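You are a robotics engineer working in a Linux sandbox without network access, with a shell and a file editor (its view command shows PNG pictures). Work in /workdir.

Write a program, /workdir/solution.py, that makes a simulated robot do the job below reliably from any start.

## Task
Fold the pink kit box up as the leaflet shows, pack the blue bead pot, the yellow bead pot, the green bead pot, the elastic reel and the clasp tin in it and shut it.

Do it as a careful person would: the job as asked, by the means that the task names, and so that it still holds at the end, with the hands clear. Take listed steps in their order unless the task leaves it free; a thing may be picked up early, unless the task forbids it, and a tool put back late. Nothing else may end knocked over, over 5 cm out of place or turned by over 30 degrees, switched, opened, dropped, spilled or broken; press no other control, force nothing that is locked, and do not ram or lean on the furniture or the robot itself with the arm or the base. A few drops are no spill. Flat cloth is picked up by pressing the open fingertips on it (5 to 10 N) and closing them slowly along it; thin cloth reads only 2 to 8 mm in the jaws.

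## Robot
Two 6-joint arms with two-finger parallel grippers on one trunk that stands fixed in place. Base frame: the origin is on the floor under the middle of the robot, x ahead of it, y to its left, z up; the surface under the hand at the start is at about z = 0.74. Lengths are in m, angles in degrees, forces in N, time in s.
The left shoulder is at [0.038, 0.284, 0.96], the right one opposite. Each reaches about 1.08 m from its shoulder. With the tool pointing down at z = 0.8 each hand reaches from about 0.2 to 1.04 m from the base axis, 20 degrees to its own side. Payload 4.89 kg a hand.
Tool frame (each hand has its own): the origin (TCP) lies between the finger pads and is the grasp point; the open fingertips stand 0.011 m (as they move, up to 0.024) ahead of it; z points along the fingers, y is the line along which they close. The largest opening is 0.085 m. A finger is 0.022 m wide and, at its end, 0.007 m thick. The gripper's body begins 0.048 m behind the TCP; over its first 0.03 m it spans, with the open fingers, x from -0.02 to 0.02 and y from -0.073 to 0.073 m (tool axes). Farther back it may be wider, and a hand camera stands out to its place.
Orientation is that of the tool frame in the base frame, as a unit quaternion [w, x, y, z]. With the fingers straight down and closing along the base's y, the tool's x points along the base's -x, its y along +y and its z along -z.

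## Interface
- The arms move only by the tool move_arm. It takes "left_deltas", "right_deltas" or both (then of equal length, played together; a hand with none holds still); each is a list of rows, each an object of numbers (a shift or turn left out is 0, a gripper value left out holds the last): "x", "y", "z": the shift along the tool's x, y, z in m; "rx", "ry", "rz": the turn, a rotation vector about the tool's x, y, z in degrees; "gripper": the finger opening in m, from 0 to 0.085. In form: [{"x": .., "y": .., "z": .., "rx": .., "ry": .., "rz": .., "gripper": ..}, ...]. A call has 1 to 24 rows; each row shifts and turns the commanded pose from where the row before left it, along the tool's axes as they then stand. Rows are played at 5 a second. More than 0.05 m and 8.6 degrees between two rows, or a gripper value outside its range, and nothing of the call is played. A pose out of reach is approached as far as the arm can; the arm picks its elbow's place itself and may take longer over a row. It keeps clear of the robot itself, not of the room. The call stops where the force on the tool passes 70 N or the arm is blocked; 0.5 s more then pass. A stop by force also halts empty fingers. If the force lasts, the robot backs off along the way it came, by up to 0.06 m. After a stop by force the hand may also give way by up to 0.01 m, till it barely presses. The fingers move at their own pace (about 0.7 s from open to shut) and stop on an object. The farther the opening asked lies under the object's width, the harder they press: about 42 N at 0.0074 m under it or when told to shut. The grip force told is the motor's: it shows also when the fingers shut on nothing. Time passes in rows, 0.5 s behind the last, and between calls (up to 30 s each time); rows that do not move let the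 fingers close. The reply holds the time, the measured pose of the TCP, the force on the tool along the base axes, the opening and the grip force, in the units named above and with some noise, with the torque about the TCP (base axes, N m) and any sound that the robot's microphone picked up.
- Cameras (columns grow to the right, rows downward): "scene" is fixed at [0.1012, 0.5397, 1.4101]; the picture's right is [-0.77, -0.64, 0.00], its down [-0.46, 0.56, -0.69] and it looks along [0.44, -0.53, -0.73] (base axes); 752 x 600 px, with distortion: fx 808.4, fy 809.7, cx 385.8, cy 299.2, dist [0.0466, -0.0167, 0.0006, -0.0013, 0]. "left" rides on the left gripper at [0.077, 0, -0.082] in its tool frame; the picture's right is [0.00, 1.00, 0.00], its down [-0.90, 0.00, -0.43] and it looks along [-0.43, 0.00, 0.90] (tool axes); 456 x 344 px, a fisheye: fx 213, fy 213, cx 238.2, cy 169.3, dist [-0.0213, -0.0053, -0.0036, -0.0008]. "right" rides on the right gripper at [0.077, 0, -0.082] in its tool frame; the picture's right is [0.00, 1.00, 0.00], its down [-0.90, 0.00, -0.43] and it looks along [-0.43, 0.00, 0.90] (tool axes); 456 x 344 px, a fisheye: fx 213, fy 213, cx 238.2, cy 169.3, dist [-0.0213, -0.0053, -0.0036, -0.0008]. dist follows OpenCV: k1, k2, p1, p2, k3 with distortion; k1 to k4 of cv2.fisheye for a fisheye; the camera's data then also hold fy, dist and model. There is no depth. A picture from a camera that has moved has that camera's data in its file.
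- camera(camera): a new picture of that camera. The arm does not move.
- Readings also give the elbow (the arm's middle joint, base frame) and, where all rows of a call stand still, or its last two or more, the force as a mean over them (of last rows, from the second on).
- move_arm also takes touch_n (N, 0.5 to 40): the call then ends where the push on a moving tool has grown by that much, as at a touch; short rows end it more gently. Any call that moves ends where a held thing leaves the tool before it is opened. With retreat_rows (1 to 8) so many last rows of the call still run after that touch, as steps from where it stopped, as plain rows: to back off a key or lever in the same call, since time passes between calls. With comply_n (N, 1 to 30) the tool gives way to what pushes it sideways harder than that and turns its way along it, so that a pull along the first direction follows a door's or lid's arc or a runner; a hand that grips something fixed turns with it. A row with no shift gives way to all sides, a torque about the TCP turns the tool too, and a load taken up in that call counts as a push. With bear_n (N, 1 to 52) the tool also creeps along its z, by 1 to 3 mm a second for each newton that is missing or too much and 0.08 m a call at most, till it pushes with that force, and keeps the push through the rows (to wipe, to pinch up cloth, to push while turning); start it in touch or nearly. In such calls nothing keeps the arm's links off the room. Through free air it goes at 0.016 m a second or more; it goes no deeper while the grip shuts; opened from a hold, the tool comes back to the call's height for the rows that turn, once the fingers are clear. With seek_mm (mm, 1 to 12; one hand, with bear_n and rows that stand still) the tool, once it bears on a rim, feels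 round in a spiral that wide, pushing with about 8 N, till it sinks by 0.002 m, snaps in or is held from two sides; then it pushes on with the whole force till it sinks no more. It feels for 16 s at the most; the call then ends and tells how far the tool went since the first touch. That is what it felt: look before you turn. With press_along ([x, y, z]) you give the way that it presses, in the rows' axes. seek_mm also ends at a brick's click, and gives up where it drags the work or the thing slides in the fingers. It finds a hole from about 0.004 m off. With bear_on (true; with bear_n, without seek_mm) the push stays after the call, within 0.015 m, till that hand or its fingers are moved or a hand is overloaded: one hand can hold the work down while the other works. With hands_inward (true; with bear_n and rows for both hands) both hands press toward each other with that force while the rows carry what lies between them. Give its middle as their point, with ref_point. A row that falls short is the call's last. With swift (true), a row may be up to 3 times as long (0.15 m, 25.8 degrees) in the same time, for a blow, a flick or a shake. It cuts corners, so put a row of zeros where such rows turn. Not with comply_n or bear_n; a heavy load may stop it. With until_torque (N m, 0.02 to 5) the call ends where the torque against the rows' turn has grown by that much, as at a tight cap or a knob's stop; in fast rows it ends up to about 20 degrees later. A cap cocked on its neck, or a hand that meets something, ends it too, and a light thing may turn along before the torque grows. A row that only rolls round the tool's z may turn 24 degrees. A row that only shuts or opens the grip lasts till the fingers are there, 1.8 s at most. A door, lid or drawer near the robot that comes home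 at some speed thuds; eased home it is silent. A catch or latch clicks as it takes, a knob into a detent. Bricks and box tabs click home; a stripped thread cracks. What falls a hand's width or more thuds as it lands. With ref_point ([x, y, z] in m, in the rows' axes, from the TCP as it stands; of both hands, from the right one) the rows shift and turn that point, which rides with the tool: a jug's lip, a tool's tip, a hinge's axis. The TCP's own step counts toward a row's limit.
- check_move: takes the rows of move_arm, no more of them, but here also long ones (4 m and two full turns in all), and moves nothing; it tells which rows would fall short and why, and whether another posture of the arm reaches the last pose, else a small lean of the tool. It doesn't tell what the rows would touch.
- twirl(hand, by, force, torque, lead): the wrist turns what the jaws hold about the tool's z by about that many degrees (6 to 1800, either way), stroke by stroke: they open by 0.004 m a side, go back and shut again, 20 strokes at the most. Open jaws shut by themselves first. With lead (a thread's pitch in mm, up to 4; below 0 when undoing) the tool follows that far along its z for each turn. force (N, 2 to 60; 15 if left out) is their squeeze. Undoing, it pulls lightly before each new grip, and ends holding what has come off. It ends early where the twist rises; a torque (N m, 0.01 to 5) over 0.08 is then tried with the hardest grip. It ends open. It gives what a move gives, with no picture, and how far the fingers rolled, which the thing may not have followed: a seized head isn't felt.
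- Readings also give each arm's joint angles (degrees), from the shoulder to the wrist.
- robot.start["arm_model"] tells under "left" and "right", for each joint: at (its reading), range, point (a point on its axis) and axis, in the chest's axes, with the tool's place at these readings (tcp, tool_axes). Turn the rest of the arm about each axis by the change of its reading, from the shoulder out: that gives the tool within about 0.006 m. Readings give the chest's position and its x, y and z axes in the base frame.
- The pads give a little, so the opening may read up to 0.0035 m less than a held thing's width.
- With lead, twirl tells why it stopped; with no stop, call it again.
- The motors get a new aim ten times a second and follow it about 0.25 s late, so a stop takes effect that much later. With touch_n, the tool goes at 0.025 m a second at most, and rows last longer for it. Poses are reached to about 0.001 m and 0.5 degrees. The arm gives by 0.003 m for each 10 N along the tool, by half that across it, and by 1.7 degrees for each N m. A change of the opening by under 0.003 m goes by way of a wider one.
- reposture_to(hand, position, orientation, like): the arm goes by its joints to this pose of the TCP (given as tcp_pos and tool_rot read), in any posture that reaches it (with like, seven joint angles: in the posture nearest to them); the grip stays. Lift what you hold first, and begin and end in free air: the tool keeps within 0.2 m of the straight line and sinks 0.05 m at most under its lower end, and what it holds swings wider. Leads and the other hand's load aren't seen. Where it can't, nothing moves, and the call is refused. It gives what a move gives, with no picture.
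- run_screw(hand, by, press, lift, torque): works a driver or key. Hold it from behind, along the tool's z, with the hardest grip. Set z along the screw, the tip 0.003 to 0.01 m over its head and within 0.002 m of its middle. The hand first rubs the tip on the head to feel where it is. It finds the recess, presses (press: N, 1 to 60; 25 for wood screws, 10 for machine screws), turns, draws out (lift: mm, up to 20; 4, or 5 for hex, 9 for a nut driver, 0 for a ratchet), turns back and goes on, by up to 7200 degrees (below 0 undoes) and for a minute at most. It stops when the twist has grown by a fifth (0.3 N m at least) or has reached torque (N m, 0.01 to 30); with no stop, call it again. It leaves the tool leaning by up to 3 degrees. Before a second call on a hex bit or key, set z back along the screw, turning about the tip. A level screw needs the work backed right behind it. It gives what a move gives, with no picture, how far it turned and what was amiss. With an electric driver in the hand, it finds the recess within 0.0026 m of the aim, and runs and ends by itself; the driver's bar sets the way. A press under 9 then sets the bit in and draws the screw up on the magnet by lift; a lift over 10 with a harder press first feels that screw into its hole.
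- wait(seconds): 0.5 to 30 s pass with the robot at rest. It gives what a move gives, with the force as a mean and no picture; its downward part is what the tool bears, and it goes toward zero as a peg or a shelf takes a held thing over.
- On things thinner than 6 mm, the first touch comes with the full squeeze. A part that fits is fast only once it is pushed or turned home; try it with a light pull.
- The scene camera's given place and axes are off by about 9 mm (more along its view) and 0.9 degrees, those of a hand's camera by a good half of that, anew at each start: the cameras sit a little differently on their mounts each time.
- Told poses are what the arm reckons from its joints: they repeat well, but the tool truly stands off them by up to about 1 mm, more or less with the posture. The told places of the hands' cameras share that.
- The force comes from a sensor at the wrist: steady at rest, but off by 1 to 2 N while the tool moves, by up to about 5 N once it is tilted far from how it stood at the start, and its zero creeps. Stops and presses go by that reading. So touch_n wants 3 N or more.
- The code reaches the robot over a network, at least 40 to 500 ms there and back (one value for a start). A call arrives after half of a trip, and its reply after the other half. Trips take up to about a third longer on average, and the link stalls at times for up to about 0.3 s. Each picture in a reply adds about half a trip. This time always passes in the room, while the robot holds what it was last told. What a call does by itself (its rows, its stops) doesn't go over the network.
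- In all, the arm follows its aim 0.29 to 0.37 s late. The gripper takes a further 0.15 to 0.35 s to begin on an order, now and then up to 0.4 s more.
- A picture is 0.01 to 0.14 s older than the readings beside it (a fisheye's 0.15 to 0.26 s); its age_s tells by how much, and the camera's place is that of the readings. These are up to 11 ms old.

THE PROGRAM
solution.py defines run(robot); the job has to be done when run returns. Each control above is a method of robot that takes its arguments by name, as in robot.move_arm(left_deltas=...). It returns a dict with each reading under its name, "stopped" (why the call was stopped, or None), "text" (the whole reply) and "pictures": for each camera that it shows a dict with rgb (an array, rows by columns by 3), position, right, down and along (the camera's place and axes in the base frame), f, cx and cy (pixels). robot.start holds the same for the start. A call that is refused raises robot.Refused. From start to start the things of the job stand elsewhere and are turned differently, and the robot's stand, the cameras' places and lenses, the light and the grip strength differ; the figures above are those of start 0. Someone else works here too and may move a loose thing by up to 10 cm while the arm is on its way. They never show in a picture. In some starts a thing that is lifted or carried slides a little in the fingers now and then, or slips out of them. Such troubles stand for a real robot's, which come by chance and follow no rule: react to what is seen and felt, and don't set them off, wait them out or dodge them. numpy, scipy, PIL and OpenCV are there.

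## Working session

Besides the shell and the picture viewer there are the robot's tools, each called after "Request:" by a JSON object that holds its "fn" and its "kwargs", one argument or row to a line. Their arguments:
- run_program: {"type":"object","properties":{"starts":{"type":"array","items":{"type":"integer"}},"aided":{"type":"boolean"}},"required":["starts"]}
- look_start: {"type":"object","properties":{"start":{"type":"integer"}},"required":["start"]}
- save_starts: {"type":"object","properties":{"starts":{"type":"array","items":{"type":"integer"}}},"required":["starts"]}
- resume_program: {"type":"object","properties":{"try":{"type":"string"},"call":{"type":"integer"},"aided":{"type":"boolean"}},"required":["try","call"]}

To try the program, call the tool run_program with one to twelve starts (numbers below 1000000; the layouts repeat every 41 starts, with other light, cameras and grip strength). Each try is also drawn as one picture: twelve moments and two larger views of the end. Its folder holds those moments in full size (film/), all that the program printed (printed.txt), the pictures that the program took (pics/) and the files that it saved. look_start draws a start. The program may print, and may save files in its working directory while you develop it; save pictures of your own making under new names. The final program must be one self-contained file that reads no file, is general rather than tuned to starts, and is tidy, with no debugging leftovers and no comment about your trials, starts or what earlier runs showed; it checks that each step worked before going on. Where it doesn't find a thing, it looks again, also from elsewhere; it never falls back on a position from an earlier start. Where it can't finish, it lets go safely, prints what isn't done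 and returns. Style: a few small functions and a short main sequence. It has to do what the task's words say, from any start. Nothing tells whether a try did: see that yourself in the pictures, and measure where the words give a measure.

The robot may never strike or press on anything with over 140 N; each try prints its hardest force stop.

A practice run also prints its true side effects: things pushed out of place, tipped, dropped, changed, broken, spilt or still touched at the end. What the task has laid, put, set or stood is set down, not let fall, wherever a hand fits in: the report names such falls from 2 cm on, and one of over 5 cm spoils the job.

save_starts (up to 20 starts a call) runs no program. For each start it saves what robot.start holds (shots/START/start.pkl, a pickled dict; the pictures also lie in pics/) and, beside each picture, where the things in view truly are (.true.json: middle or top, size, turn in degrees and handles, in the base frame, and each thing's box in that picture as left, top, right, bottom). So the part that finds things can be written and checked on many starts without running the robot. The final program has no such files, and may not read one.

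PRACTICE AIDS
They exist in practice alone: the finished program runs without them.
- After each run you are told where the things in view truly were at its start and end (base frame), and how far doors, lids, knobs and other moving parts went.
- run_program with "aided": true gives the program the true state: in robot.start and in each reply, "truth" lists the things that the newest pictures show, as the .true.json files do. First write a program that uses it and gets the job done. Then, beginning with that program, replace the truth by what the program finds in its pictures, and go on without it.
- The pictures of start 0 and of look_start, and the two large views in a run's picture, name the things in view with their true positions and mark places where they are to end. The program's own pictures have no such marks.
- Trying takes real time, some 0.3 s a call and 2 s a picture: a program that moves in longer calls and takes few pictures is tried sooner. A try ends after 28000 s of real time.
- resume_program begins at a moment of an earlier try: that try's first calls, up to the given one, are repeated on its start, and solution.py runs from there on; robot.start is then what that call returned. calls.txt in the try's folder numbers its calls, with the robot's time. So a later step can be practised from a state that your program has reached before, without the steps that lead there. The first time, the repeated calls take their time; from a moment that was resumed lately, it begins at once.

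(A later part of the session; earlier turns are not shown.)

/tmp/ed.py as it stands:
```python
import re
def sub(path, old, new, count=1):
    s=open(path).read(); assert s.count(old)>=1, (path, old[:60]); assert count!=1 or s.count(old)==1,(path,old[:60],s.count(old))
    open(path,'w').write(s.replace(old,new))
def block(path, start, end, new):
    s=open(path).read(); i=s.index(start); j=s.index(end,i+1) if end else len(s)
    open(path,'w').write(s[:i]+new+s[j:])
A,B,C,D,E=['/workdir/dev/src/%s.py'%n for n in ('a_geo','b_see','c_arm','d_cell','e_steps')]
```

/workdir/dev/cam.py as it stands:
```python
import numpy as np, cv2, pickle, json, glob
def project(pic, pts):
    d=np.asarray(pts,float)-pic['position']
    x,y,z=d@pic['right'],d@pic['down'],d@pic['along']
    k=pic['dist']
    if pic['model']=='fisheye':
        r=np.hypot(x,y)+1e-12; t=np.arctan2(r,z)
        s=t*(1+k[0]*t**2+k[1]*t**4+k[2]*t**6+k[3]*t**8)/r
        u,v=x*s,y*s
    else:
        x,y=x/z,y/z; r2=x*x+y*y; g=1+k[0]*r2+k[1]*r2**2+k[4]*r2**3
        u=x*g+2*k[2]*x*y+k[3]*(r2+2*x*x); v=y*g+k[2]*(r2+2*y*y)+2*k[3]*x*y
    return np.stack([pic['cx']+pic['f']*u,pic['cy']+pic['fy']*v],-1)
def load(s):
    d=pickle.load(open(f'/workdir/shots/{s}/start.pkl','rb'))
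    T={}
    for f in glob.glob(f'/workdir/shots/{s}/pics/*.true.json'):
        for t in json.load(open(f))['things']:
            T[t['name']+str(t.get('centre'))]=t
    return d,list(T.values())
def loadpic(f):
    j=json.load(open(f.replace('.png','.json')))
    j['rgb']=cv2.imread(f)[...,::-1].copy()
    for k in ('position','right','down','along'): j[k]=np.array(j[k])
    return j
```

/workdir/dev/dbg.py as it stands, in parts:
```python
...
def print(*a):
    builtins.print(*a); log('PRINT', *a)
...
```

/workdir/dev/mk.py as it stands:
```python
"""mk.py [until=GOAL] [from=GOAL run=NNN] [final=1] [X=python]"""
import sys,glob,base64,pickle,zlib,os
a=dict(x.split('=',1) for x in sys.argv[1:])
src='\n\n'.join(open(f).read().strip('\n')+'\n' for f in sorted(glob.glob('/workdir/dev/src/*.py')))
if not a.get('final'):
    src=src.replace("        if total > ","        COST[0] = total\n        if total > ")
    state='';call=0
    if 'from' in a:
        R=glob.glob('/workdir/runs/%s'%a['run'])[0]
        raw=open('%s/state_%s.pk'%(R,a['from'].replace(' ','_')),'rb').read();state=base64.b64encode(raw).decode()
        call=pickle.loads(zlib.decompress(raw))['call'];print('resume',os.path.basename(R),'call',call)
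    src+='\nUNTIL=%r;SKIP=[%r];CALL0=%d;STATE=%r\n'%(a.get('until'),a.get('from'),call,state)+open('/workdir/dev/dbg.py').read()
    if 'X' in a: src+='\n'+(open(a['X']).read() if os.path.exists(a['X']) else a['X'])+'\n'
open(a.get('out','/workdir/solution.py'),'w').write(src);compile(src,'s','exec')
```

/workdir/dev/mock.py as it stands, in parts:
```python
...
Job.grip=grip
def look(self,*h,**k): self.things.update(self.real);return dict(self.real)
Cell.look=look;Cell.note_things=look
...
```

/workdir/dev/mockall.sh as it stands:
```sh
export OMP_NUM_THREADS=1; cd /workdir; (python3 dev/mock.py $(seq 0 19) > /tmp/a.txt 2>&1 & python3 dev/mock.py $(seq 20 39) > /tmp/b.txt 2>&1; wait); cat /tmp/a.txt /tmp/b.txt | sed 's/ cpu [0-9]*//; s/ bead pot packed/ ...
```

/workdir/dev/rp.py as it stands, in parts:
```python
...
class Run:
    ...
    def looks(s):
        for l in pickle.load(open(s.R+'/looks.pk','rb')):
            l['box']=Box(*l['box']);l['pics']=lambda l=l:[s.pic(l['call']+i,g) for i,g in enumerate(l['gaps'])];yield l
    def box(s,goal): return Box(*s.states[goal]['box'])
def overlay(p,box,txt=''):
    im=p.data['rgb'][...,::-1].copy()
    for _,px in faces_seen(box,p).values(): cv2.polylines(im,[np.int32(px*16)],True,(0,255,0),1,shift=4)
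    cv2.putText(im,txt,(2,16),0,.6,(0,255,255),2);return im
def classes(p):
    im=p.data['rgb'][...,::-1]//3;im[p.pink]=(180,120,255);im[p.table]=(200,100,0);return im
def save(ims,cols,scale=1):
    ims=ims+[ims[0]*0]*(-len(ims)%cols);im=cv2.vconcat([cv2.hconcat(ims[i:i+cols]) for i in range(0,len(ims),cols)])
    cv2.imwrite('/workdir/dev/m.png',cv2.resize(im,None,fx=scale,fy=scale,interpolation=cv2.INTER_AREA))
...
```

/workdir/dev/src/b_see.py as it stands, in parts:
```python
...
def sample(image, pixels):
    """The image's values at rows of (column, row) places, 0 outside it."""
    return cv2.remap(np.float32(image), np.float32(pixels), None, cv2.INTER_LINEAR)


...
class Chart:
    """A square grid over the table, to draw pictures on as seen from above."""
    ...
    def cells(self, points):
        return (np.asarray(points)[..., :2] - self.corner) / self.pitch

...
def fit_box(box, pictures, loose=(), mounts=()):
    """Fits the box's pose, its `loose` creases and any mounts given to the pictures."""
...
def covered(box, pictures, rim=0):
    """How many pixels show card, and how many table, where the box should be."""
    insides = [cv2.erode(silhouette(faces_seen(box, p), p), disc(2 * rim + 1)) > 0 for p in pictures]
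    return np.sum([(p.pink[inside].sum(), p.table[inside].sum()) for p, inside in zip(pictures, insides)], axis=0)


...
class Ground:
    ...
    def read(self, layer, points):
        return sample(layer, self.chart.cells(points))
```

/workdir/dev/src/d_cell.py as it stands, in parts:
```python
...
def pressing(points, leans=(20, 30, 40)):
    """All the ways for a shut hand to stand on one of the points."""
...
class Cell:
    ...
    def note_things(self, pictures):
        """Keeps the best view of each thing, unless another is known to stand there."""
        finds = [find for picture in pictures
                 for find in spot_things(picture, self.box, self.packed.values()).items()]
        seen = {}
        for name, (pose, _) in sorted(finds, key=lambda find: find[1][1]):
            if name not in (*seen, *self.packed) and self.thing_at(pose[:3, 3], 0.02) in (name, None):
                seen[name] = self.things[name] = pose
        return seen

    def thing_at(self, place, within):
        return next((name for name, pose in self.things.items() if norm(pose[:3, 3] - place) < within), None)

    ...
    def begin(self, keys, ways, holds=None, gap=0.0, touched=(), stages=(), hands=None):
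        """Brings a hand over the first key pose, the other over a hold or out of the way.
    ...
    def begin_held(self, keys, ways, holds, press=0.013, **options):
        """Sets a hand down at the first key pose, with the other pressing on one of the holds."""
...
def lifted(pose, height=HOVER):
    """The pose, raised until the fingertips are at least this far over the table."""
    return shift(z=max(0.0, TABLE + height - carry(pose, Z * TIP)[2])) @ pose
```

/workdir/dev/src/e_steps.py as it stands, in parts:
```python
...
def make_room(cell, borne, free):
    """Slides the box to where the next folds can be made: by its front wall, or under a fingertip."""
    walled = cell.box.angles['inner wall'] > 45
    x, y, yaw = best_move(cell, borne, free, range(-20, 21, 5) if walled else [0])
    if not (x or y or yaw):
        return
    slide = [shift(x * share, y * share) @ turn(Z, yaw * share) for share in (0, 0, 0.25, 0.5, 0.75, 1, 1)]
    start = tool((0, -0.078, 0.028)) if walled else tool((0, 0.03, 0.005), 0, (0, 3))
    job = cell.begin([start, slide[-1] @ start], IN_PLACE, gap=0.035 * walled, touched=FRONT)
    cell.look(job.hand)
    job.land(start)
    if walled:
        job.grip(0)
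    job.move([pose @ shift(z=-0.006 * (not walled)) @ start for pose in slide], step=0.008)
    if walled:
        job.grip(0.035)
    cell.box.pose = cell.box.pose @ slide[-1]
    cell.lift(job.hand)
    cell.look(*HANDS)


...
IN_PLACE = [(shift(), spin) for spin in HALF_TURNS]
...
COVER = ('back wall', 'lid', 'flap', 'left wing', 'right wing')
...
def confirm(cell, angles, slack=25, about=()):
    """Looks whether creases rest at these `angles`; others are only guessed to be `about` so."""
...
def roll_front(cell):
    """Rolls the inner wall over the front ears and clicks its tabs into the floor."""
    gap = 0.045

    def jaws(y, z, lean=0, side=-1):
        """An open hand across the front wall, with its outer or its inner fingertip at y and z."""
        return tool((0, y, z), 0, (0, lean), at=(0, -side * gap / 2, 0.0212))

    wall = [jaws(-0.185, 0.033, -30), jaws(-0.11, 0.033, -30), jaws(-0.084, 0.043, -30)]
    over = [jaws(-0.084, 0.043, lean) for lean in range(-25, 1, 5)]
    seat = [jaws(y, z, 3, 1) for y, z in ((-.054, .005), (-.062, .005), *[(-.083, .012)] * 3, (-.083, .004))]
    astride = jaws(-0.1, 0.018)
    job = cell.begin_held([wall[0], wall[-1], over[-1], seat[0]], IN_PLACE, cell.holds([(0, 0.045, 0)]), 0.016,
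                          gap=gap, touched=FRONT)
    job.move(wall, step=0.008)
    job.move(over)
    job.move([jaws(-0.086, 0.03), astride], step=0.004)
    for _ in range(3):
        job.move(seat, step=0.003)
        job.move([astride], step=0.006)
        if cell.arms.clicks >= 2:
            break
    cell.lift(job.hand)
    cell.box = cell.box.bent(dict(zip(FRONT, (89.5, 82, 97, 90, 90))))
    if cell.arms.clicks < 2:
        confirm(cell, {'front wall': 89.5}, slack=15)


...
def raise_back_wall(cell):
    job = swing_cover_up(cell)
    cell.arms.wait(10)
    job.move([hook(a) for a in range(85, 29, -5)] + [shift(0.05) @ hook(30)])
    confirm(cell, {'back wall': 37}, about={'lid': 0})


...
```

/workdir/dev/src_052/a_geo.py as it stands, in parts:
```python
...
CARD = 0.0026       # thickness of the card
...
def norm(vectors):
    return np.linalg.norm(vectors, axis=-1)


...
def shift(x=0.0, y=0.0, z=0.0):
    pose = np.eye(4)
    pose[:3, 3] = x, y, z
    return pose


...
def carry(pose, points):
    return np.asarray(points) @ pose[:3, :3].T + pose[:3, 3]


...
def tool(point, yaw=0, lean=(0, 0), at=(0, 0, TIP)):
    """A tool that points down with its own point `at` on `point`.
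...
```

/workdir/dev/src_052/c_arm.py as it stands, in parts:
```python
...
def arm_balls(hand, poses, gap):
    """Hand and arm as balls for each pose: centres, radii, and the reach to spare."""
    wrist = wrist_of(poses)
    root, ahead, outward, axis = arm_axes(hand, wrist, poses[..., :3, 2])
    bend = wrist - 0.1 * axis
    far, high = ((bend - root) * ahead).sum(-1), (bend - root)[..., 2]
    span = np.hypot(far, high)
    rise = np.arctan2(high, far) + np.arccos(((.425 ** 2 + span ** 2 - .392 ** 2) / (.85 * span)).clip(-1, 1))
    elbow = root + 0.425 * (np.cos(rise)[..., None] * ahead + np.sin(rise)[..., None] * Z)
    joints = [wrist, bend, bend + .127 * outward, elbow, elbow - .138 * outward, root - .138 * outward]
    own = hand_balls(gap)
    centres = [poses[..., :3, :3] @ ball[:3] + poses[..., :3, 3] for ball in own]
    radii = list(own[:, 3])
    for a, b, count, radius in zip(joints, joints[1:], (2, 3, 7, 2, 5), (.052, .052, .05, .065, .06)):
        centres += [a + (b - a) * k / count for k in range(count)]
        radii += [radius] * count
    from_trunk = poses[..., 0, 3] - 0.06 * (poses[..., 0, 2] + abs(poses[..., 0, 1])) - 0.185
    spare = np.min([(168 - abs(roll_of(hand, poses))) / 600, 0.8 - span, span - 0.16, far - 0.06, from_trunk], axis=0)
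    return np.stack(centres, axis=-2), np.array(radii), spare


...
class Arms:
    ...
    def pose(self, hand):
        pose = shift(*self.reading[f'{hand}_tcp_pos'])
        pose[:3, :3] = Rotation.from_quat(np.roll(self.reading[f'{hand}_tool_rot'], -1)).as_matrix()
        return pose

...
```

```bash
cd /workdir && cat > /tmp/c.py <<'EOF'
exec(open('/workdir/dev/rp.py').read())
def jaws(y, z, lean=0, side=-1): return tool((0, y, z), 0, (0, lean), at=(0, -side * .045 / 2, 0.0212))
for s,lean,yaw in ((19,(-26,15),-30),(36,(-40,0),0)):
    r=Run('061_start%d'%s);b=r.box('inner wall rolled over')
    H=pressing([(0,.045,CARD)]);T=tool((0,0,0),yaw,lean);h=b.pose@H[abs(H-T)[:,:3,:3].sum((1,2)).argmin()]
    keys=[b.pose@k for k in (jaws(-.185,.033,-30),jaws(-.11,.033,-30),jaws(-.084,.043,-30),jaws(-.084,.043,0))]
    for nm,k,hh in [('hover',lifted(keys[0]),h)]+[('k%d'%i,k,h) for i,k in enumerate(keys)]:
        c,rad,sp=arm_balls('right',k,.045);c2,_,_=arm_balls('left',hh,0);d=norm(c[:,None]-c2)-rad[:,None]-rad
        print(s,nm,'%.0f'%(d.min()*1e3),np.unravel_index(d.argmin(),d.shape),'left as worker: spare %.0f'%(arm_balls('left',k,.045)[2]*1e3))
EOF
python3 /tmp/c.py | sed 's/np.int64//g'; grep -E "^\s+\[(121|137)\]" runs/061_start{19,36}/log.txt | cut -c1-260
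```

```text
19 hover -0 ((22), (25)) left as worker: spare -0
19 k0 30 ((22), (25)) left as worker: spare -22
19 k1 20 ((22), (19)) left as worker: spare 51
19 k2 6 ((22), (19)) left as worker: spare 78
19 k3 9 ((17), (19)) left as worker: spare 178
36 hover -3 ((22), (25)) left as worker: spare 3
36 k0 17 ((22), (24)) left as worker: spare -23
36 k1 9 ((22), (19)) left as worker: spare 39
36 k2 8 ((22), (19)) left as worker: spare 64
36 k3 15 ((17), (19)) left as worker: spare 161
runs/061_start19/log.txt:  [121] ['roll_front'] right hand out of reach, approached as far as the arm can: row 13 (row 13: the arm would meet the other arm; short by 0.007 m and 0.0 degrees)
runs/061_start36/log.txt:  [137] ['roll_front'] right hand out of reach, approached as far as the arm can: row 11 (row 11: the arm would meet the other arm; short by 0.007 m and 0.0 degrees) | the right forearm leant on something, up to 27 N
```

```bash
cd /workdir && grep -E "leant|hardest" runs/{051,052,061}_*/log.txt | cut -c6-200 | sed 's/out of reach.*|//' | head; python3 - <<'EOF'
exec(open('/tmp/ed.py').read())
sub(C,"(.052, .052, .05, .065, .06)","(.064, .064, .06, .07, .06)")
sub(E,"wall = [jaws(-0.185, 0.033, -30), jaws(-0.11, 0.033, -30), jaws(-0.084, 0.043, -30)]","wall = [jaws(-0.185, 0.047, -12), jaws(-0.125, 0.033, -30), jaws(-0.11, 0.033, -30), jaws(-0.084, 0.043, -30)]")
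sub(E,"cell.begin_held([wall[0], wall[-1], over[-1], seat[0]]","cell.begin_held([*wall, over[-1], seat[0]]")
sub(D,"""            if name not in (*seen, *self.packed) and self.thing_at(pose[:3, 3], 0.02) in (name, None):
                seen[name] = self.things[name] = pose
        return seen
""","""            if name not in (*seen, *self.packed) and self.may_stand(name, pose[:3, 3]):
                seen[name] = self.things[name] = pose
        return seen
""")
block(D,"    def thing_at(","    def look(",'''    def may_stand(self, name, place):
        """Whether the place is on the table and not taken by something else."""
        if self.ground and min(self.ground.read(layer, [[place]])[0, 0]
                               for layer in (self.ground.room, self.ground.inland)) < -0.015:
            return False
        return all(norm(pose[:3, 3] - place) > 0.02 for own, pose in self.things.items() if own != name)

''')
sub(D,'"""Keeps the best view of each thing, unless another is known to stand there."""','"""Keeps the best view of each thing."""')
EOF
cat > /tmp/c.py <<'EOF'
exec(open('/workdir/dev/rp.py').read())
# how deep true things lie in the ground map's layers
for R in sorted(glob.glob('/workdir/runs/05[12]*')+glob.glob('/workdir/runs/061*')):
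    r=Run(R.split('/')[-1]);st=r.states['right side up'];ch=Chart.__new__(Chart);ch.__dict__.update(st['chart'])
    P=np.array([t['centre'] for l in r.looks() for t in l['items']])
    print(R[-7:],*['%.0f'%(1e3*sample(st['ground'][k],ch.cells(P[None])).min()) for k in('room','inland')],end='; ')
EOF
python3 /tmp/c.py; echo; bash dev/mockall.sh | grep '\[' | cut -c1-250
```

```text
061_start19/log.txt:  [144] ['roll_front'] right hand  the rig
061_start19/log.txt:  [145] ['let_go', 'lift'] left hand  the ri
061_start19/log.txt:  [148] ['begin', 'lift'] left hand  hardest
061_start19/log.txt:  [149] ['begin', 'travel'] hardest press of base, trunk or arm so far: 51 N
061_start19/log.txt:  [152] ['begin_held', 'land'] hardest press of base, trunk or arm so far: 51 N
061_start19/log.txt:  [153] ['begin_held', 'land'] hardest press of base, trunk or arm so far: 51 N
061_start19/log.txt:  [154] ['roll_front', 'begin_held'] hardest press of base, trunk or arm so far: 51 N
061_start19/log.txt:  [155] ['roll_front'] right hand  the rig
061_start19/log.txt:  [156] ['let_go', 'lift'] left hand  the ri
061_start19/log.txt:  [157] ['park', 'lift'] left hand  hardest 
_start0 102 74; start20 59 156; start24 88 59; start28 63 92; start37 49 98; _start4 53 96; _start1 53 81; start10 67 70; start15 70 63; start16 43 98; _start2 40 99; start21 61 93; _start3 60 78; _start5 91 220; _start8 54 92; _start1 53 81; start11 94 147; start12 51 95; start13 50 63; start17 45 126; start18 66 54; start19 56 149; start22 60 123; start23 53 101; start36 61 199; _start6 54 139; _start9 67 82; 
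15 TL yaw -170 x 0.41  rsu(6,8,-0) fwu(1,5,-0) [front wall up c47] rwi(-2,-7,-5)
20 TL yaw 157 x 0.37  rsu(-3,-3,-0) [Rbackear sp3] fwu(1,8,-0) rwi(-4,-15,-15) fi(-3,4,20)
21 TL yaw 156 x 0.42  rsu(-2,8,-0) rwi(-6,1,-10) [Rwing in c48] fi(6,-7,20)
31 T yaw 166 x 0.43  fwu(-1,5,0) [front wall up c47] fi(-2,-1,5)
36 TL yaw -167 x 0.36  rsu(2,10,0) fwu(-2,4,0) [front wall up c54]
```

```bash
cd /workdir && cat > /tmp/v.py <<'EOF'
exec(open('/workdir/dev/rp.py').read())
r=Run('061_start18');l=[l for l in r.looks() if l['call']==272][0];p,=l['pics']();b=fit_box(l['box'],[p]);c=classes(p);c[p.hidden>0]=(0,90,0)
print(covered(b,[p],3));save([overlay(p,b),c],2,1)
F=[]
for R in sorted(glob.glob('/workdir/runs/061*')):
    r=Run(R.split('/')[-1])
    for l in r.looks():
        if l['loose']: continue
        P=l['pics']();c,t=covered(fit_box(l['box'],P),P,3)
        if t>.012*c: print(R[-7:],l['call'],len(P),'%.3f'%(t/c),max((s['call'],g) for g,s in r.states.items() if s['call']<l['call'])[1])
EOF
python3 /tmp/v.py
```

```text
[45217  3870]
start12 260 1 0.032 clasp tin packed
start18 272 1 0.086 clasp tin packed
```

View /workdir/dev/m.png

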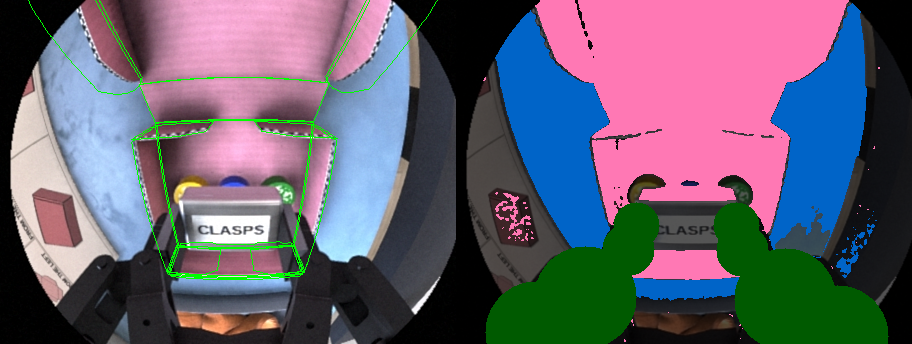

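```bash
cd /workdir && cat > /tmp/v.py <<'EOF'
exec(open('/workdir/dev/rp.py').read())
r=Run('061_start18');l=[l for l in r.looks() if l['call']==272][0];p,=l['pics']();b=l['box']
print({k:round(v) for k,v in b.angles.items()},{k:t['now'] for k,t in l['truth'].items() if k in COVER},carry(np.linalg.inv(b.pose),p.told[:3,3])*100)
a=p.data['rgb'][...,::-1].copy();save([a[:130,20:220],overlay(p,b)[:130,20:220]],2,2.2)
EOF
python3 /tmp/v.py
```

```text
{'floor': 0, 'front wall': 90, 'wall top': 82, 'inner wall': 97, 'back wall': 37, 'lid': 14, 'flap': 72, 'right side': 86, 'right wing': 90, 'right front ear': 90, 'right back ear': 88, 'left side': 86, 'left wing': 90, 'left front ear': 90, 'left back ear': 88} {'lid': 0.0, 'left wing': 92.1, 'right wing': 89.7, 'back wall': 37.3} [-0.  12.2 20.6]
```

View /workdir/dev/m.png

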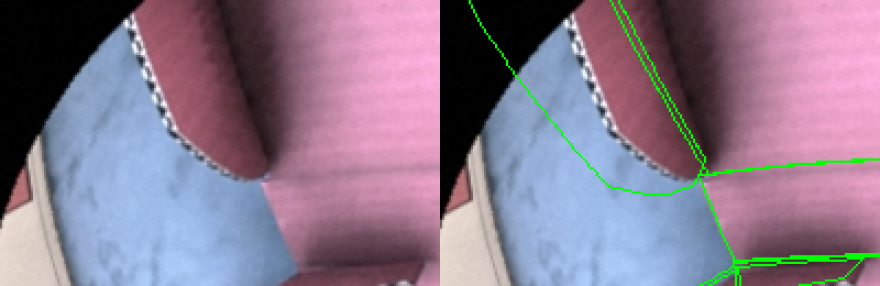

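```bash
cd /workdir && python3 - <<'EOF'
exec(open('/tmp/ed.py').read())
sub(E,"confirm(cell, {'back wall': 37}, about={'lid': 0})","confirm(cell, {'back wall': 37, 'lid': 0})")
sub(E,"tool((0, 0.03, 0.005), 0, (0, 3))","tool((0, 0.025, 0.005), 0, (0, -3))")
sub(E,"cell.begin([start, slide[-1] @ start], IN_PLACE,","cell.begin([start, shift(z=0.05) @ slide[-1] @ start], IN_PLACE,")
block(D,"        if self.ground and min(self.ground.read","        return all(norm(pose",'''        ground = self.ground
        if ground and ground.read(np.minimum(ground.room, ground.inland), [[place]]) < 0:
            return False
''')
EOF
python3 dev/mock.py 19 | cut -c1-200; python3 dev/mk.py
```

```text
19 T yaw -158 x 0.40 t 549 cpu 22  fwu(-1,3,0)
```

Request:
{"fn": "run_program", "kwargs": {
  "starts": [19,36,25,26,27,29,30,31,33,34,35,38],
  "aided": true
}}

```text
start 19: the program ran to its end; ended at 654 s after 280 calls; force stops 0; side effects: none; picture: runs/062_start19/film.png
truly, at the start (base frame, m): pink kit box middle [0.397, 0.041, 0.741], turned -158.0 degrees; bead pot middle [0.466, 0.312, 0.748], turned -108.0 degrees; pink kit box inside top [0.398, 0.039, 0.743], turned -158.0 degrees; bead pot middle [0.584, 0.278, 0.748], turned 134.0 degrees; bead pot middle [0.624, 0.127, 0.748], turned -90.0 degrees; elastic reel middle [0.624, 0.02, 0.748], turned 174.0 degrees; clasp tin middle [0.632, -0.064, 0.748], turned -146.0 degrees; pink kit box left lid wing middle [0.562, -0.12, 0.741], turned to 0.0 degrees (shut 90.0, open 0.0); pink kit box left back ear middle [0.531, -0.019, 0.741], turned to 0.0 degrees (shut 90.0, open 0.0); pink kit box lid middle [0.476, -0.152, 0.741], turned to 0.0 degrees (shut 90.0, open 0.0); orange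 t-shirt middle [0.487, 0.524, 0.77], its own corners (two of the hem, then the upper outer ends) [[0.505, 0.516, 0.745], [0.471, 0.575, 0.745], [0.449, 0.611, 0.749], [0.553, 0.451, 0.745]], the middle of its top edge [0.487, 0.639, 0.745], 24% lying open; pink kit box lid flap middle [0.513, -0.242, 0.741], turned to -0.0 degrees (shut 90.0, open 0.0); pink kit box back wall middle [0.438, -0.058, 0.741], turned to -0.0 degrees (shut 90.0, open 0.0); grey basket middle [0.48, 0.54, 0.76], turned -90.0 degrees; pink kit box right lid wing middle [0.393, -0.19, 0.741], turned to 0.0 degrees (shut 90.0, open 0.0); pink kit box left side middle [0.491, 0.079, 0.741], turned to -0.0 degrees (shut 90.0, open 0.0)
truly, at the end (base frame, m): pink kit box middle [0.418, 0.022, 0.741], turned -155.0 degrees; orange t-shirt middle [0.487, 0.524, 0.77], its own corners (two of the hem, then the upper outer ends) [[0.505, 0.516, 0.745], [0.471, 0.575, 0.745], [0.449, 0.611, 0.749], [0.553, 0.451, 0.745]], the middle of its top edge [0.487, 0.639, 0.745], 24% lying open; grey basket middle [0.48, 0.54, 0.76], turned -90.0 degrees; pink kit box wall top middle [0.385, 0.093, 0.792], turned to 84.2 degrees (shut 90.0, open 0.0); pink kit box front wall middle [0.384, 0.096, 0.767], turned to 89.5 degrees (shut 90.0, open 0.0); pink kit box inner wall middle [0.387, 0.089, 0.767], turned to 95.0 degrees (shut 90.0, open 0.0); pink kit box lid flap middle [0.389, 0.085, 0.77], turned to 86.8 degrees (shut 90.0, open 0.0)
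truly, parts that move: pink kit box left lid wing turns from 90 (shut) to 0 (open) degrees: 0 at the start, 0 to 149.2 on the way, 89.1 at the end; pink kit box left back ear turns from 90 (shut) to 0 (open) degrees: 0 at the start, -27.9 to 167.2 on the way, 89.4 at the end; pink kit box lid turns from 90 (shut) to 0 (open) degrees: 0 at the start, -1 to 92.9 on the way, 92.9 at the end; pink kit box lid flap turns from 90 (shut) to 0 (open) degrees: -0 at the start, -0 to 145.5 on the way, 86.8 at the end; pink kit box back wall turns from 90 (shut) to 0 (open) degrees: -0 at the start, -0.1 to 37.6 on the way, 37.6 at the end; pink kit box right lid wing turns from 90 (shut) to 0 (open) degrees: 0 at the start, 0 to 149.6 on the way, 89.3 at the end; pink kit box left side turns from 90 (shut) to 0 (open) degrees: -0 at the start, -0 to 146.8 on the way, 89.7 at the end; pink kit box left front ear turns from 90 (shut) to 0 (open) degrees: -0 at the start, -27.9 to 168.1 on the way, 89.6 at the end
The box is packed and shut.

start 36: the program ran to its end; ended at 752 s after 310 calls; force stops 0; side effects: none; picture: runs/062_start36/film.png
truly, at the start (base frame, m): pink kit box middle [0.365, 0.152, 0.741], turned -167.0 degrees; bead pot middle [0.551, 0.249, 0.748], turned -87.0 degrees; pink kit box inside top [0.365, 0.151, 0.743], turned -167.0 degrees; bead pot middle [0.508, 0.322, 0.748], turned 126.0 degrees; bead pot middle [0.578, 0.189, 0.748], turned 25.0 degrees; elastic reel middle [0.563, 0.081, 0.748], turned 15.0 degrees; clasp tin middle [0.558, -0.019, 0.748], turned 72.0 degrees; orange t-shirt middle [0.487, 0.524, 0.77], its own corners (two of the hem, then the upper outer ends) [[0.505, 0.516, 0.745], [0.471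, 0.575, 0.745], [0.449, 0.611, 0.749], [0.553, 0.451, 0.745]], the middle of its top edge [0.487, 0.639, 0.745], 24% lying open; grey basket middle [0.48, 0.54, 0.76], turned -90.0 degrees; pink kit box left lid wing middle [0.501, -0.034, 0.741], turned to 0.0 degrees (shut 90.0, open 0.0); leaflet middle [0.75, 0.054, 0.873], turned -84.0 degrees; pink kit box left front ear middle [0.44, 0.28, 0.741], turned to -0.0 degrees (shut 90.0, open 0.0); pink kit box lid flap middle [0.432, -0.145, 0.741], turned to 0.0 degrees (shut 90.0, open 0.0); pink kit box lid middle [0.411, -0.051, 0.741], turned to 0.0 degrees (shut 90.0, open 0.0); pink kit box inner wall middle [0.329, 0.311, 0.741], turned to 0.0 degrees (shut 90.0, open 0.0); pink kit box left back ear middle [0.487, 0.071, 0.741], turned to 0.0 degrees (shut 90.0, open 0.0)
truly, at the end (base frame, m): pink kit box middle [0.408, 0.028, 0.741], turned -167.0 degrees; pink kit box inside top [0.408, 0.026, 0.743], turned -167.0 degrees; orange t-shirt middle [0.487, 0.524, 0.77], its own corners (two of the hem, then the upper outer ends) [[0.505, 0.516, 0.745], [0.471, 0.575, 0.745], [0.449, 0.611, 0.749], [0.553, 0.451, 0.745]], the middle of its top edge [0.487, 0.639, 0.745], 24% lying open; grey basket middle [0.48, 0.54, 0.76], turned -90.0 degrees; pink kit box wall top middle [0.391, 0.104, 0.792], turned to 82.3 degrees (shut 90.0, open 0.0); pink kit box front wall middle [0.39, 0.107, 0.767], turned to 89.5 degrees (shut 90.0, open 0.0); pink kit box lid flap middle [0.392, 0.096, 0.773], turned to 87.8 degrees (shut 90.0, open 0.0); pink kit box inner wall middle [0.391, 0.1, 0.768], turned to 96.8 degrees (shut 90.0, open 0.0)
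truly, parts that move: pink kit box left lid wing turns from 90 (shut) to 0 (open) degrees: 0 at the start, 0 to 151.5 on the way, 90.5 at the end; pink kit box left front ear turns from 90 (shut) to 0 (open) degrees: -0 at the start, -33.5 to 168.8 on the way, 89.6 at the end; pink kit box lid flap turns from 90 (shut) to 0 (open) degrees: 0 at the start, 0 to 146.5 on the way, 87.8 at the end; pink kit box lid turns from 90 (shut) to 0 (open) degrees: 0 at the start, 0 to 91.8 on the way, 91.8 at the end; pink kit box inner wall turns from 90 (shut) to 0 (open) degrees: 0 at the start, 0 to 100.2 on the way, 96.8 at the end; pink kit box left back ear turns from 90 (shut) to 0 (open) degrees: 0 at the start, -33.4 to 166.6 on the way, 89.4 at the end; pink kit box right lid wing turns from 90 (shut) to 0 (open) degrees: 0 at the start, 0 to 150.6 on the way, 89.9 at the end; pink kit box wall top turns from 90 (shut) to 0 (open) degrees: -0 at the start, -0 to 97.1 on the way, 82.3 at the end
The box is packed and shut.

start 25: the program ran to its end; ended at 691 s after 284 calls; force stops 0; side effects: none; picture: runs/062_start25/film.png
truly, at the start (base frame, m): pink kit box middle [0.436, -0.078, 0.741], turned -169.0 degrees; bead pot middle [0.587, 0.102, 0.748], turned -46.0 degrees; pink kit box inside top [0.436, -0.08, 0.743], turned -169.0 degrees; bead pot middle [0.579, 0.225, 0.748], turned -136.0 degrees; bead pot middle [0.626, 0.035, 0.748], turned 112.0 degrees; elastic reel middle [0.614, -0.055, 0.748], turned 98.0 degrees; clasp tin middle [0.653, -0.205, 0.748], turned -100.0 degrees; leaflet middle [0.82, -0.02, 0.873], turned -81.0 degrees; pink kit box left front ear middle [0.516, 0.046, 0.741], turned to -0.0 degrees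 (shut 90.0, open 0.0); orange t-shirt middle [0.537, 0.424, 0.77], its own corners (two of the hem, then the upper outer ends) [[0.555, 0.416, 0.745], [0.521, 0.475, 0.745], [0.499, 0.511, 0.749], [0.603, 0.351, 0.745]], the middle of its top edge [0.537, 0.539, 0.745], 24% lying open; pink kit box left back ear middle [0.555, -0.164, 0.741], turned to 0.0 degrees (shut 90.0, open 0.0); pink kit box left lid wing middle [0.564, -0.269, 0.741], turned to 0.0 degrees (shut 90.0, open 0.0); grey basket middle [0.53, 0.44, 0.76], turned -90.0 degrees; pink kit box back wall middle [0.456, -0.183, 0.741], turned to -0.0 degrees (shut 90.0, open 0.0); pink kit box lid middle [0.474, -0.283, 0.741], turned to -0.0 degrees (shut 90.0, open 0.0); pink kit box inner wall middle [0.406, 0.082, 0.741], turned to -0.0 degrees (shut 90.0, open 0.0)
truly, at the end (base frame, m): orange t-shirt middle [0.537, 0.424, 0.77], its own corners (two of the hem, then the upper outer ends) [[0.555, 0.416, 0.745], [0.521, 0.475, 0.745], [0.499, 0.511, 0.749], [0.603, 0.351, 0.745]], the middle of its top edge [0.537, 0.539, 0.745], 24% lying open; grey basket middle [0.53, 0.44, 0.76], turned -90.0 degrees; pink kit box right back ear middle [0.404, -0.15, 0.767], turned to 89.4 degrees (shut 90.0, open 0.0); pink kit box back wall middle [0.452, -0.143, 0.767], turned to 87.4 degrees (shut 90.0, open 0.0); pink kit box lid middle [0.436, -0.069, 0.791], turned to 92.6 degrees (shut 90.0, open 0.0); pink kit box right lid wing middle [0.364, -0.082, 0.772], turned to 88.7 degrees (shut 90.0, open 0.0)
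truly, parts that move: pink kit box left front ear turns from 90 (shut) to 0 (open) degrees: -0 at the start, -28.4 to 168.7 on the way, 89.6 at the end; pink kit box left back ear turns from 90 (shut) to 0 (open) degrees: 0 at the start, -28.4 to 167.6 on the way, 89.4 at the end; pink kit box left lid wing turns from 90 (shut) to 0 (open) degrees: 0 at the start, 0 to 149 on the way, 89 at the end; pink kit box back wall turns from 90 (shut) to 0 (open) degrees: -0 at the start, -0.1 to 87.4 on the way, 87.4 at the end; pink kit box lid turns from 90 (shut) to 0 (open) degrees: -0 at the start, -0.2 to 92.6 on the way, 92.6 at the end; pink kit box inner wall turns from 90 (shut) to 0 (open) degrees: -0 at the start, -0 to 99.9 on the way, 95.3 at the end; pink kit box lid flap turns from 90 (shut) to 0 (open) degrees: -0 at the start, -0 to 145 on the way, 87.1 at the end; pink kit box wall top turns from 90 (shut) to 0 (open) degrees: -0 at the start, -0 to 97.6 on the way, 83.9 at the end
The box is packed and shut.

start 26: the program ran to its end; ended at 693 s after 295 calls; force stops 0; side effects: none; picture: runs/062_start26/film.png
truly, at the start (base frame, m): pink kit box middle [0.6, 0.064, 0.741], turned 134.0 degrees; bead pot middle [0.941, 0.042, 0.748], turned 62.0 degrees; pink kit box inside top [0.598, 0.063, 0.743], turned 134.0 degrees; bead pot middle [0.823, -0.048, 0.748], turned -152.0 degrees; bead pot middle [0.775, -0.11, 0.748], turned -145.0 degrees; elastic reel middle [0.838, 0.055, 0.748], turned -133.0 degrees; clasp tin middle [0.698, -0.185, 0.748], turned -17.0 degrees; pink kit box right front ear middle [0.605, 0.211, 0.741], turned to -0.0 degrees (shut 90.0, open 0.0); pink kit box inner wall middle [0.716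, 0.178, 0.741], turned to 0.0 degrees (shut 90.0, open 0.0); pink kit box wall top middle [0.696, 0.158, 0.741], turned to -0.0 degrees (shut 90.0, open 0.0); pink kit box front wall middle [0.676, 0.138, 0.741], turned to -0.0 degrees (shut 90.0, open 0.0); pink kit box right side middle [0.529, 0.136, 0.741], turned to -0.0 degrees (shut 90.0, open 0.0); pink kit box left lid wing middle [0.512, -0.149, 0.741], turned to 0.0 degrees (shut 90.0, open 0.0); leaflet middle [0.914, -0.211, 0.873], turned -140.0 degrees; pink kit box left back ear middle [0.595, -0.083, 0.741], turned to 0.0 degrees (shut 90.0, open 0.0); pink kit box left front ear middle [0.747, 0.066, 0.741], turned to -0.0 degrees (shut 90.0, open 0.0)
truly, at the end (base frame, m): pink kit box right lid wing middle [0.631, 0.276, 0.771], turned to 92.4 degrees (shut 90.0, open 0.0); pink kit box right side middle [0.631, 0.282, 0.767], turned to 89.7 degrees (shut 90.0, open 0.0); pink kit box lid middle [0.677, 0.221, 0.79], turned to 93.2 degrees (shut 90.0, open 0.0); pink kit box back wall middle [0.622, 0.17, 0.767], turned to 87.5 degrees (shut 90.0, open 0.0)
truly, parts that move: pink kit box right front ear turns from 90 (shut) to 0 (open) degrees: -0 at the start, -36.1 to 169.4 on the way, 89.6 at the end; pink kit box inner wall turns from 90 (shut) to 0 (open) degrees: 0 at the start, 0 to 100 on the way, 93.8 at the end; pink kit box wall top turns from 90 (shut) to 0 (open) degrees: -0 at the start, -0 to 97.6 on the way, 85.4 at the end; pink kit box front wall turns from 90 (shut) to 0 (open) degrees: -0 at the start, -0.1 to 90.6 on the way, 89.4 at the end; pink kit box right side turns from 90 (shut) to 0 (open) degrees: -0 at the start, -0 to 148.6 on the way, 89.7 at the end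; pink kit box left lid wing turns from 90 (shut) to 0 (open) degrees: 0 at the start, 0 to 153.3 on the way, 91.6 at the end; pink kit box left back ear turns from 90 (shut) to 0 (open) degrees: 0 at the start, -27.9 to 168.6 on the way, 89.4 at the end; pink kit box left front ear turns from 90 (shut) to 0 (open) degrees: -0 at the start, -27.9 to 168.9 on the way, 89.6 at the end
The box is packed and shut.

start 27: the program ran to its end; ended at 669 s after 284 calls; force stops 0; side effects: none; picture: runs/062_start27/film.png
truly, at the start (base frame, m): pink kit box middle [0.37, 0.03, 0.741], turned 178.0 degrees; bead pot middle [0.61, 0.217, 0.748], turned -71.0 degrees; pink kit box inside top [0.37, 0.028, 0.743], turned 178.0 degrees; bead pot middle [0.629, 0.288, 0.748], turned -15.0 degrees; bead pot middle [0.605, 0.049, 0.748], turned 178.0 degrees; elastic reel middle [0.599, 0.114, 0.748], turned 28.0 degrees; clasp tin middle [0.571, -0.09, 0.748], turned 111.0 degrees; orange t-shirt middle [0.487, 0.474, 0.77], its own corners (two of the hem, then the upper outer ends) [[0.505, 0.466, 0.745], [0.471, 0.525, 0.745], [0.449, 0.561, 0.749], [0.553, 0.401, 0.745]], the middle of its top edge [0.487, 0.589, 0.745], 24% lying open; pink kit box left back ear middle [0.467, -0.081, 0.741], turned to 0.0 degrees (shut 90.0, open 0.0); pink kit box left lid wing middle [0.452, -0.185, 0.741], turned to 0.0 degrees (shut 90.0, open 0.0); grey basket middle [0.48, 0.49, 0.76], turned -90.0 degrees; leaflet middle [0.78, 0.02, 0.873], turned -99.0 degrees; pink kit box left side middle [0.472, 0.026, 0.741], turned to -0.0 degrees (shut 90.0, open 0.0); pink kit box back wall middle [0.365, -0.077, 0.741], turned to -0.0 degrees (shut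 90.0, open 0.0); pink kit box lid middle [0.361, -0.178, 0.741], turned to 0.0 degrees (shut 90.0, open 0.0); pink kit box lid flap middle [0.357, -0.275, 0.741], turned to -0.0 degrees (shut 90.0, open 0.0)
truly, at the end (base frame, m): pink kit box middle [0.399, 0.05, 0.741], turned -179.0 degrees; pink kit box inside top [0.399, 0.048, 0.743], turned -179.0 degrees; orange t-shirt middle [0.487, 0.474, 0.77], its own corners (two of the hem, then the upper outer ends) [[0.505, 0.466, 0.745], [0.471, 0.525, 0.745], [0.449, 0.561, 0.749], [0.553, 0.401, 0.745]], the middle of its top edge [0.487, 0.589, 0.745], 24% lying open; grey basket middle [0.48, 0.49, 0.76], turned -90.0 degrees; pink kit box wall top middle [0.398, 0.129, 0.792], turned to 83.6 degrees (shut 90.0, open 0.0); pink kit box front wall middle [0.398, 0.132, 0.767], turned to 89.5 degrees (shut 90.0, open 0.0); pink kit box inner wall middle [0.398, 0.125, 0.768], turned to 95.5 degrees (shut 90.0, open 0.0); pink kit box lid flap middle [0.398, 0.12, 0.769], turned to 86.5 degrees (shut 90.0, open 0.0)
truly, parts that move: pink kit box left back ear turns from 90 (shut) to 0 (open) degrees: 0 at the start, -27.9 to 168.7 on the way, 89.4 at the end; pink kit box left lid wing turns from 90 (shut) to 0 (open) degrees: 0 at the start, 0 to 151.8 on the way, 90.7 at the end; pink kit box left side turns from 90 (shut) to 0 (open) degrees: -0 at the start, -0 to 146.7 on the way, 89.7 at the end; pink kit box back wall turns from 90 (shut) to 0 (open) degrees: -0 at the start, -0.1 to 36.5 on the way, 36.4 at the end; pink kit box lid turns from 90 (shut) to 0 (open) degrees: 0 at the start, -0.2 to 93.2 on the way, 93.2 at the end; pink kit box lid flap turns from 90 (shut) to 0 (open) degrees: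 -0 at the start, -0 to 140.8 on the way, 86.5 at the end; pink kit box inner wall turns from 90 (shut) to 0 (open) degrees: 0 at the start, 0 to 100.1 on the way, 95.5 at the end; pink kit box wall top turns from 90 (shut) to 0 (open) degrees: -0 at the start, -0 to 97.3 on the way, 83.6 at the end
The box is packed and shut.

start 29: the program ran to its end; ended at 775 s after 322 calls; force stops 0; side effects: none; picture: runs/062_start29/film.png
truly, at the start (base frame, m): pink kit box middle [0.403, 0.142, 0.741], turned 178.0 degrees; bead pot middle [0.604, 0.242, 0.748], turned 17.0 degrees; pink kit box inside top [0.403, 0.14, 0.743], turned 178.0 degrees; bead pot middle [0.61, 0.144, 0.748], turned -95.0 degrees; bead pot middle [0.595, 0.067, 0.748], turned -96.0 degrees; elastic reel middle [0.599, -0.047, 0.748], turned -148.0 degrees; clasp tin middle [0.563, -0.18, 0.748], turned -118.0 degrees; orange t-shirt middle [0.487, 0.474, 0.77], its own corners (two of the hem, then the upper outer ends) [[0.505, 0.466, 0.745], [0.471, 0.525, 0.745], [0.449, 0.561, 0.749], [0.553, 0.401, 0.745]], the middle of its top edge [0.487, 0.589, 0.745], 24% lying open; pink kit box left lid wing middle [0.486, -0.073, 0.741], turned to 0.0 degrees (shut 90.0, open 0.0); pink kit box left front ear middle [0.508, 0.245, 0.741], turned to -0.0 degrees (shut 90.0, open 0.0); grey basket middle [0.48, 0.49, 0.76], turned -90.0 degrees; leaflet middle [0.754, 0.089, 0.873], turned -87.0 degrees; pink kit box lid flap middle [0.391, -0.163, 0.741], turned to 0.0 degrees (shut 90.0, open 0.0); pink kit box inner wall middle [0.409, 0.305, 0.741], turned to 0.0 degrees (shut 90.0, open 0.0); pink kit box left back ear middle [0.5, 0.032, 0.741], turned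 to 0.0 degrees (shut 90.0, open 0.0); pink kit box wall top middle [0.408, 0.277, 0.741], turned to -0.0 degrees (shut 90.0, open 0.0)
truly, at the end (base frame, m): pink kit box middle [0.391, 0.057, 0.741], turned 180.0 degrees; pink kit box inside top [0.391, 0.055, 0.743], turned 180.0 degrees; orange t-shirt middle [0.487, 0.474, 0.77], its own corners (two of the hem, then the upper outer ends) [[0.505, 0.466, 0.745], [0.471, 0.525, 0.745], [0.449, 0.561, 0.749], [0.553, 0.401, 0.745]], the middle of its top edge [0.487, 0.589, 0.745], 24% lying open; grey basket middle [0.48, 0.49, 0.76], turned -90.0 degrees; pink kit box wall top middle [0.392, 0.136, 0.792], turned to 83.6 degrees (shut 90.0, open 0.0); pink kit box front wall middle [0.392, 0.139, 0.767], turned to 89.5 degrees (shut 90.0, open 0.0); pink kit box lid flap middle [0.392, 0.127, 0.772], turned to 87.5 degrees (shut 90.0, open 0.0); pink kit box inner wall middle [0.392, 0.132, 0.768], turned to 95.6 degrees (shut 90.0, open 0.0); pink kit box right front ear middle [0.344, 0.136, 0.767], turned to 89.6 degrees (shut 90.0, open 0.0)
truly, parts that move: pink kit box left lid wing turns from 90 (shut) to 0 (open) degrees: 0 at the start, 0 to 154.8 on the way, 92.6 at the end; pink kit box left front ear turns from 90 (shut) to 0 (open) degrees: -0 at the start, -27.9 to 167.9 on the way, 89.6 at the end; pink kit box lid flap turns from 90 (shut) to 0 (open) degrees: 0 at the start, 0 to 145.8 on the way, 87.5 at the end; pink kit box inner wall turns from 90 (shut) to 0 (open) degrees: 0 at the start, 0 to 99.8 on the way, 95.6 at the end; pink kit box left back ear turns from 90 (shut) to 0 (open) degrees: 0 at the start, -27.9 to 169.7 on the way, 89.4 at the end; pink kit box wall top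 turns from 90 (shut) to 0 (open) degrees: -0 at the start, -0 to 95.2 on the way, 83.6 at the end; pink kit box lid turns from 90 (shut) to 0 (open) degrees: 0 at the start, -0.1 to 92.1 on the way, 92.1 at the end; pink kit box front wall turns from 90 (shut) to 0 (open) degrees: -0 at the start, -0.2 to 90.5 on the way, 89.5 at the end
inner wall rolled over: stopped in row 7 (left hand): the held thing left the tool; the commanded pose is now the measured one
The box is packed and shut.

start 30: the program ran to its end; ended at 716 s after 292 calls; force stops 0; side effects: none; picture: runs/062_start30/film.png
truly, at the start (base frame, m): pink kit box middle [0.428, 0.059, 0.741], turned 169.0 degrees; bead pot middle [0.614, 0.125, 0.748], turned 104.0 degrees; pink kit box inside top [0.428, 0.058, 0.743], turned 169.0 degrees; bead pot middle [0.603, 0.041, 0.748], turned -33.0 degrees; bead pot middle [0.592, 0.247, 0.748], turned 110.0 degrees; elastic reel middle [0.599, -0.099, 0.748], turned -77.0 degrees; clasp tin middle [0.589, -0.177, 0.748], turned -76.0 degrees; pink kit box left lid wing middle [0.476, -0.166, 0.741], turned to 0.0 degrees (shut 90.0, open 0.0); pink kit box inner wall middle [0.46, 0.219, 0.741], turned to 0.0 degrees (shut 90.0, open 0.0); pink kit box left back ear middle [0.507, -0.065, 0.741], turned to 0.0 degrees (shut 90.0, open 0.0); pink kit box wall top middle [0.455, 0.192, 0.741], turned to -0.0 degrees (shut 90.0, open 0.0); orange t-shirt middle [0.487, 0.424, 0.77], its own corners (two of the hem, then the upper outer ends) [[0.505, 0.416, 0.745], [0.471, 0.475, 0.745], [0.449, 0.511, 0.749], [0.553, 0.351, 0.745]], the middle of its top edge [0.487, 0.539, 0.745], 24% lying open; pink kit box left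 front ear middle [0.549, 0.145, 0.741], turned to -0.0 degrees (shut 90.0, open 0.0); pink kit box front wall middle [0.449, 0.164, 0.741], turned to -0.0 degrees (shut 90.0, open 0.0); pink kit box lid middle [0.387, -0.145, 0.741], turned to 0.0 degrees (shut 90.0, open 0.0); grey basket middle [0.48, 0.44, 0.76], turned -90.0 degrees
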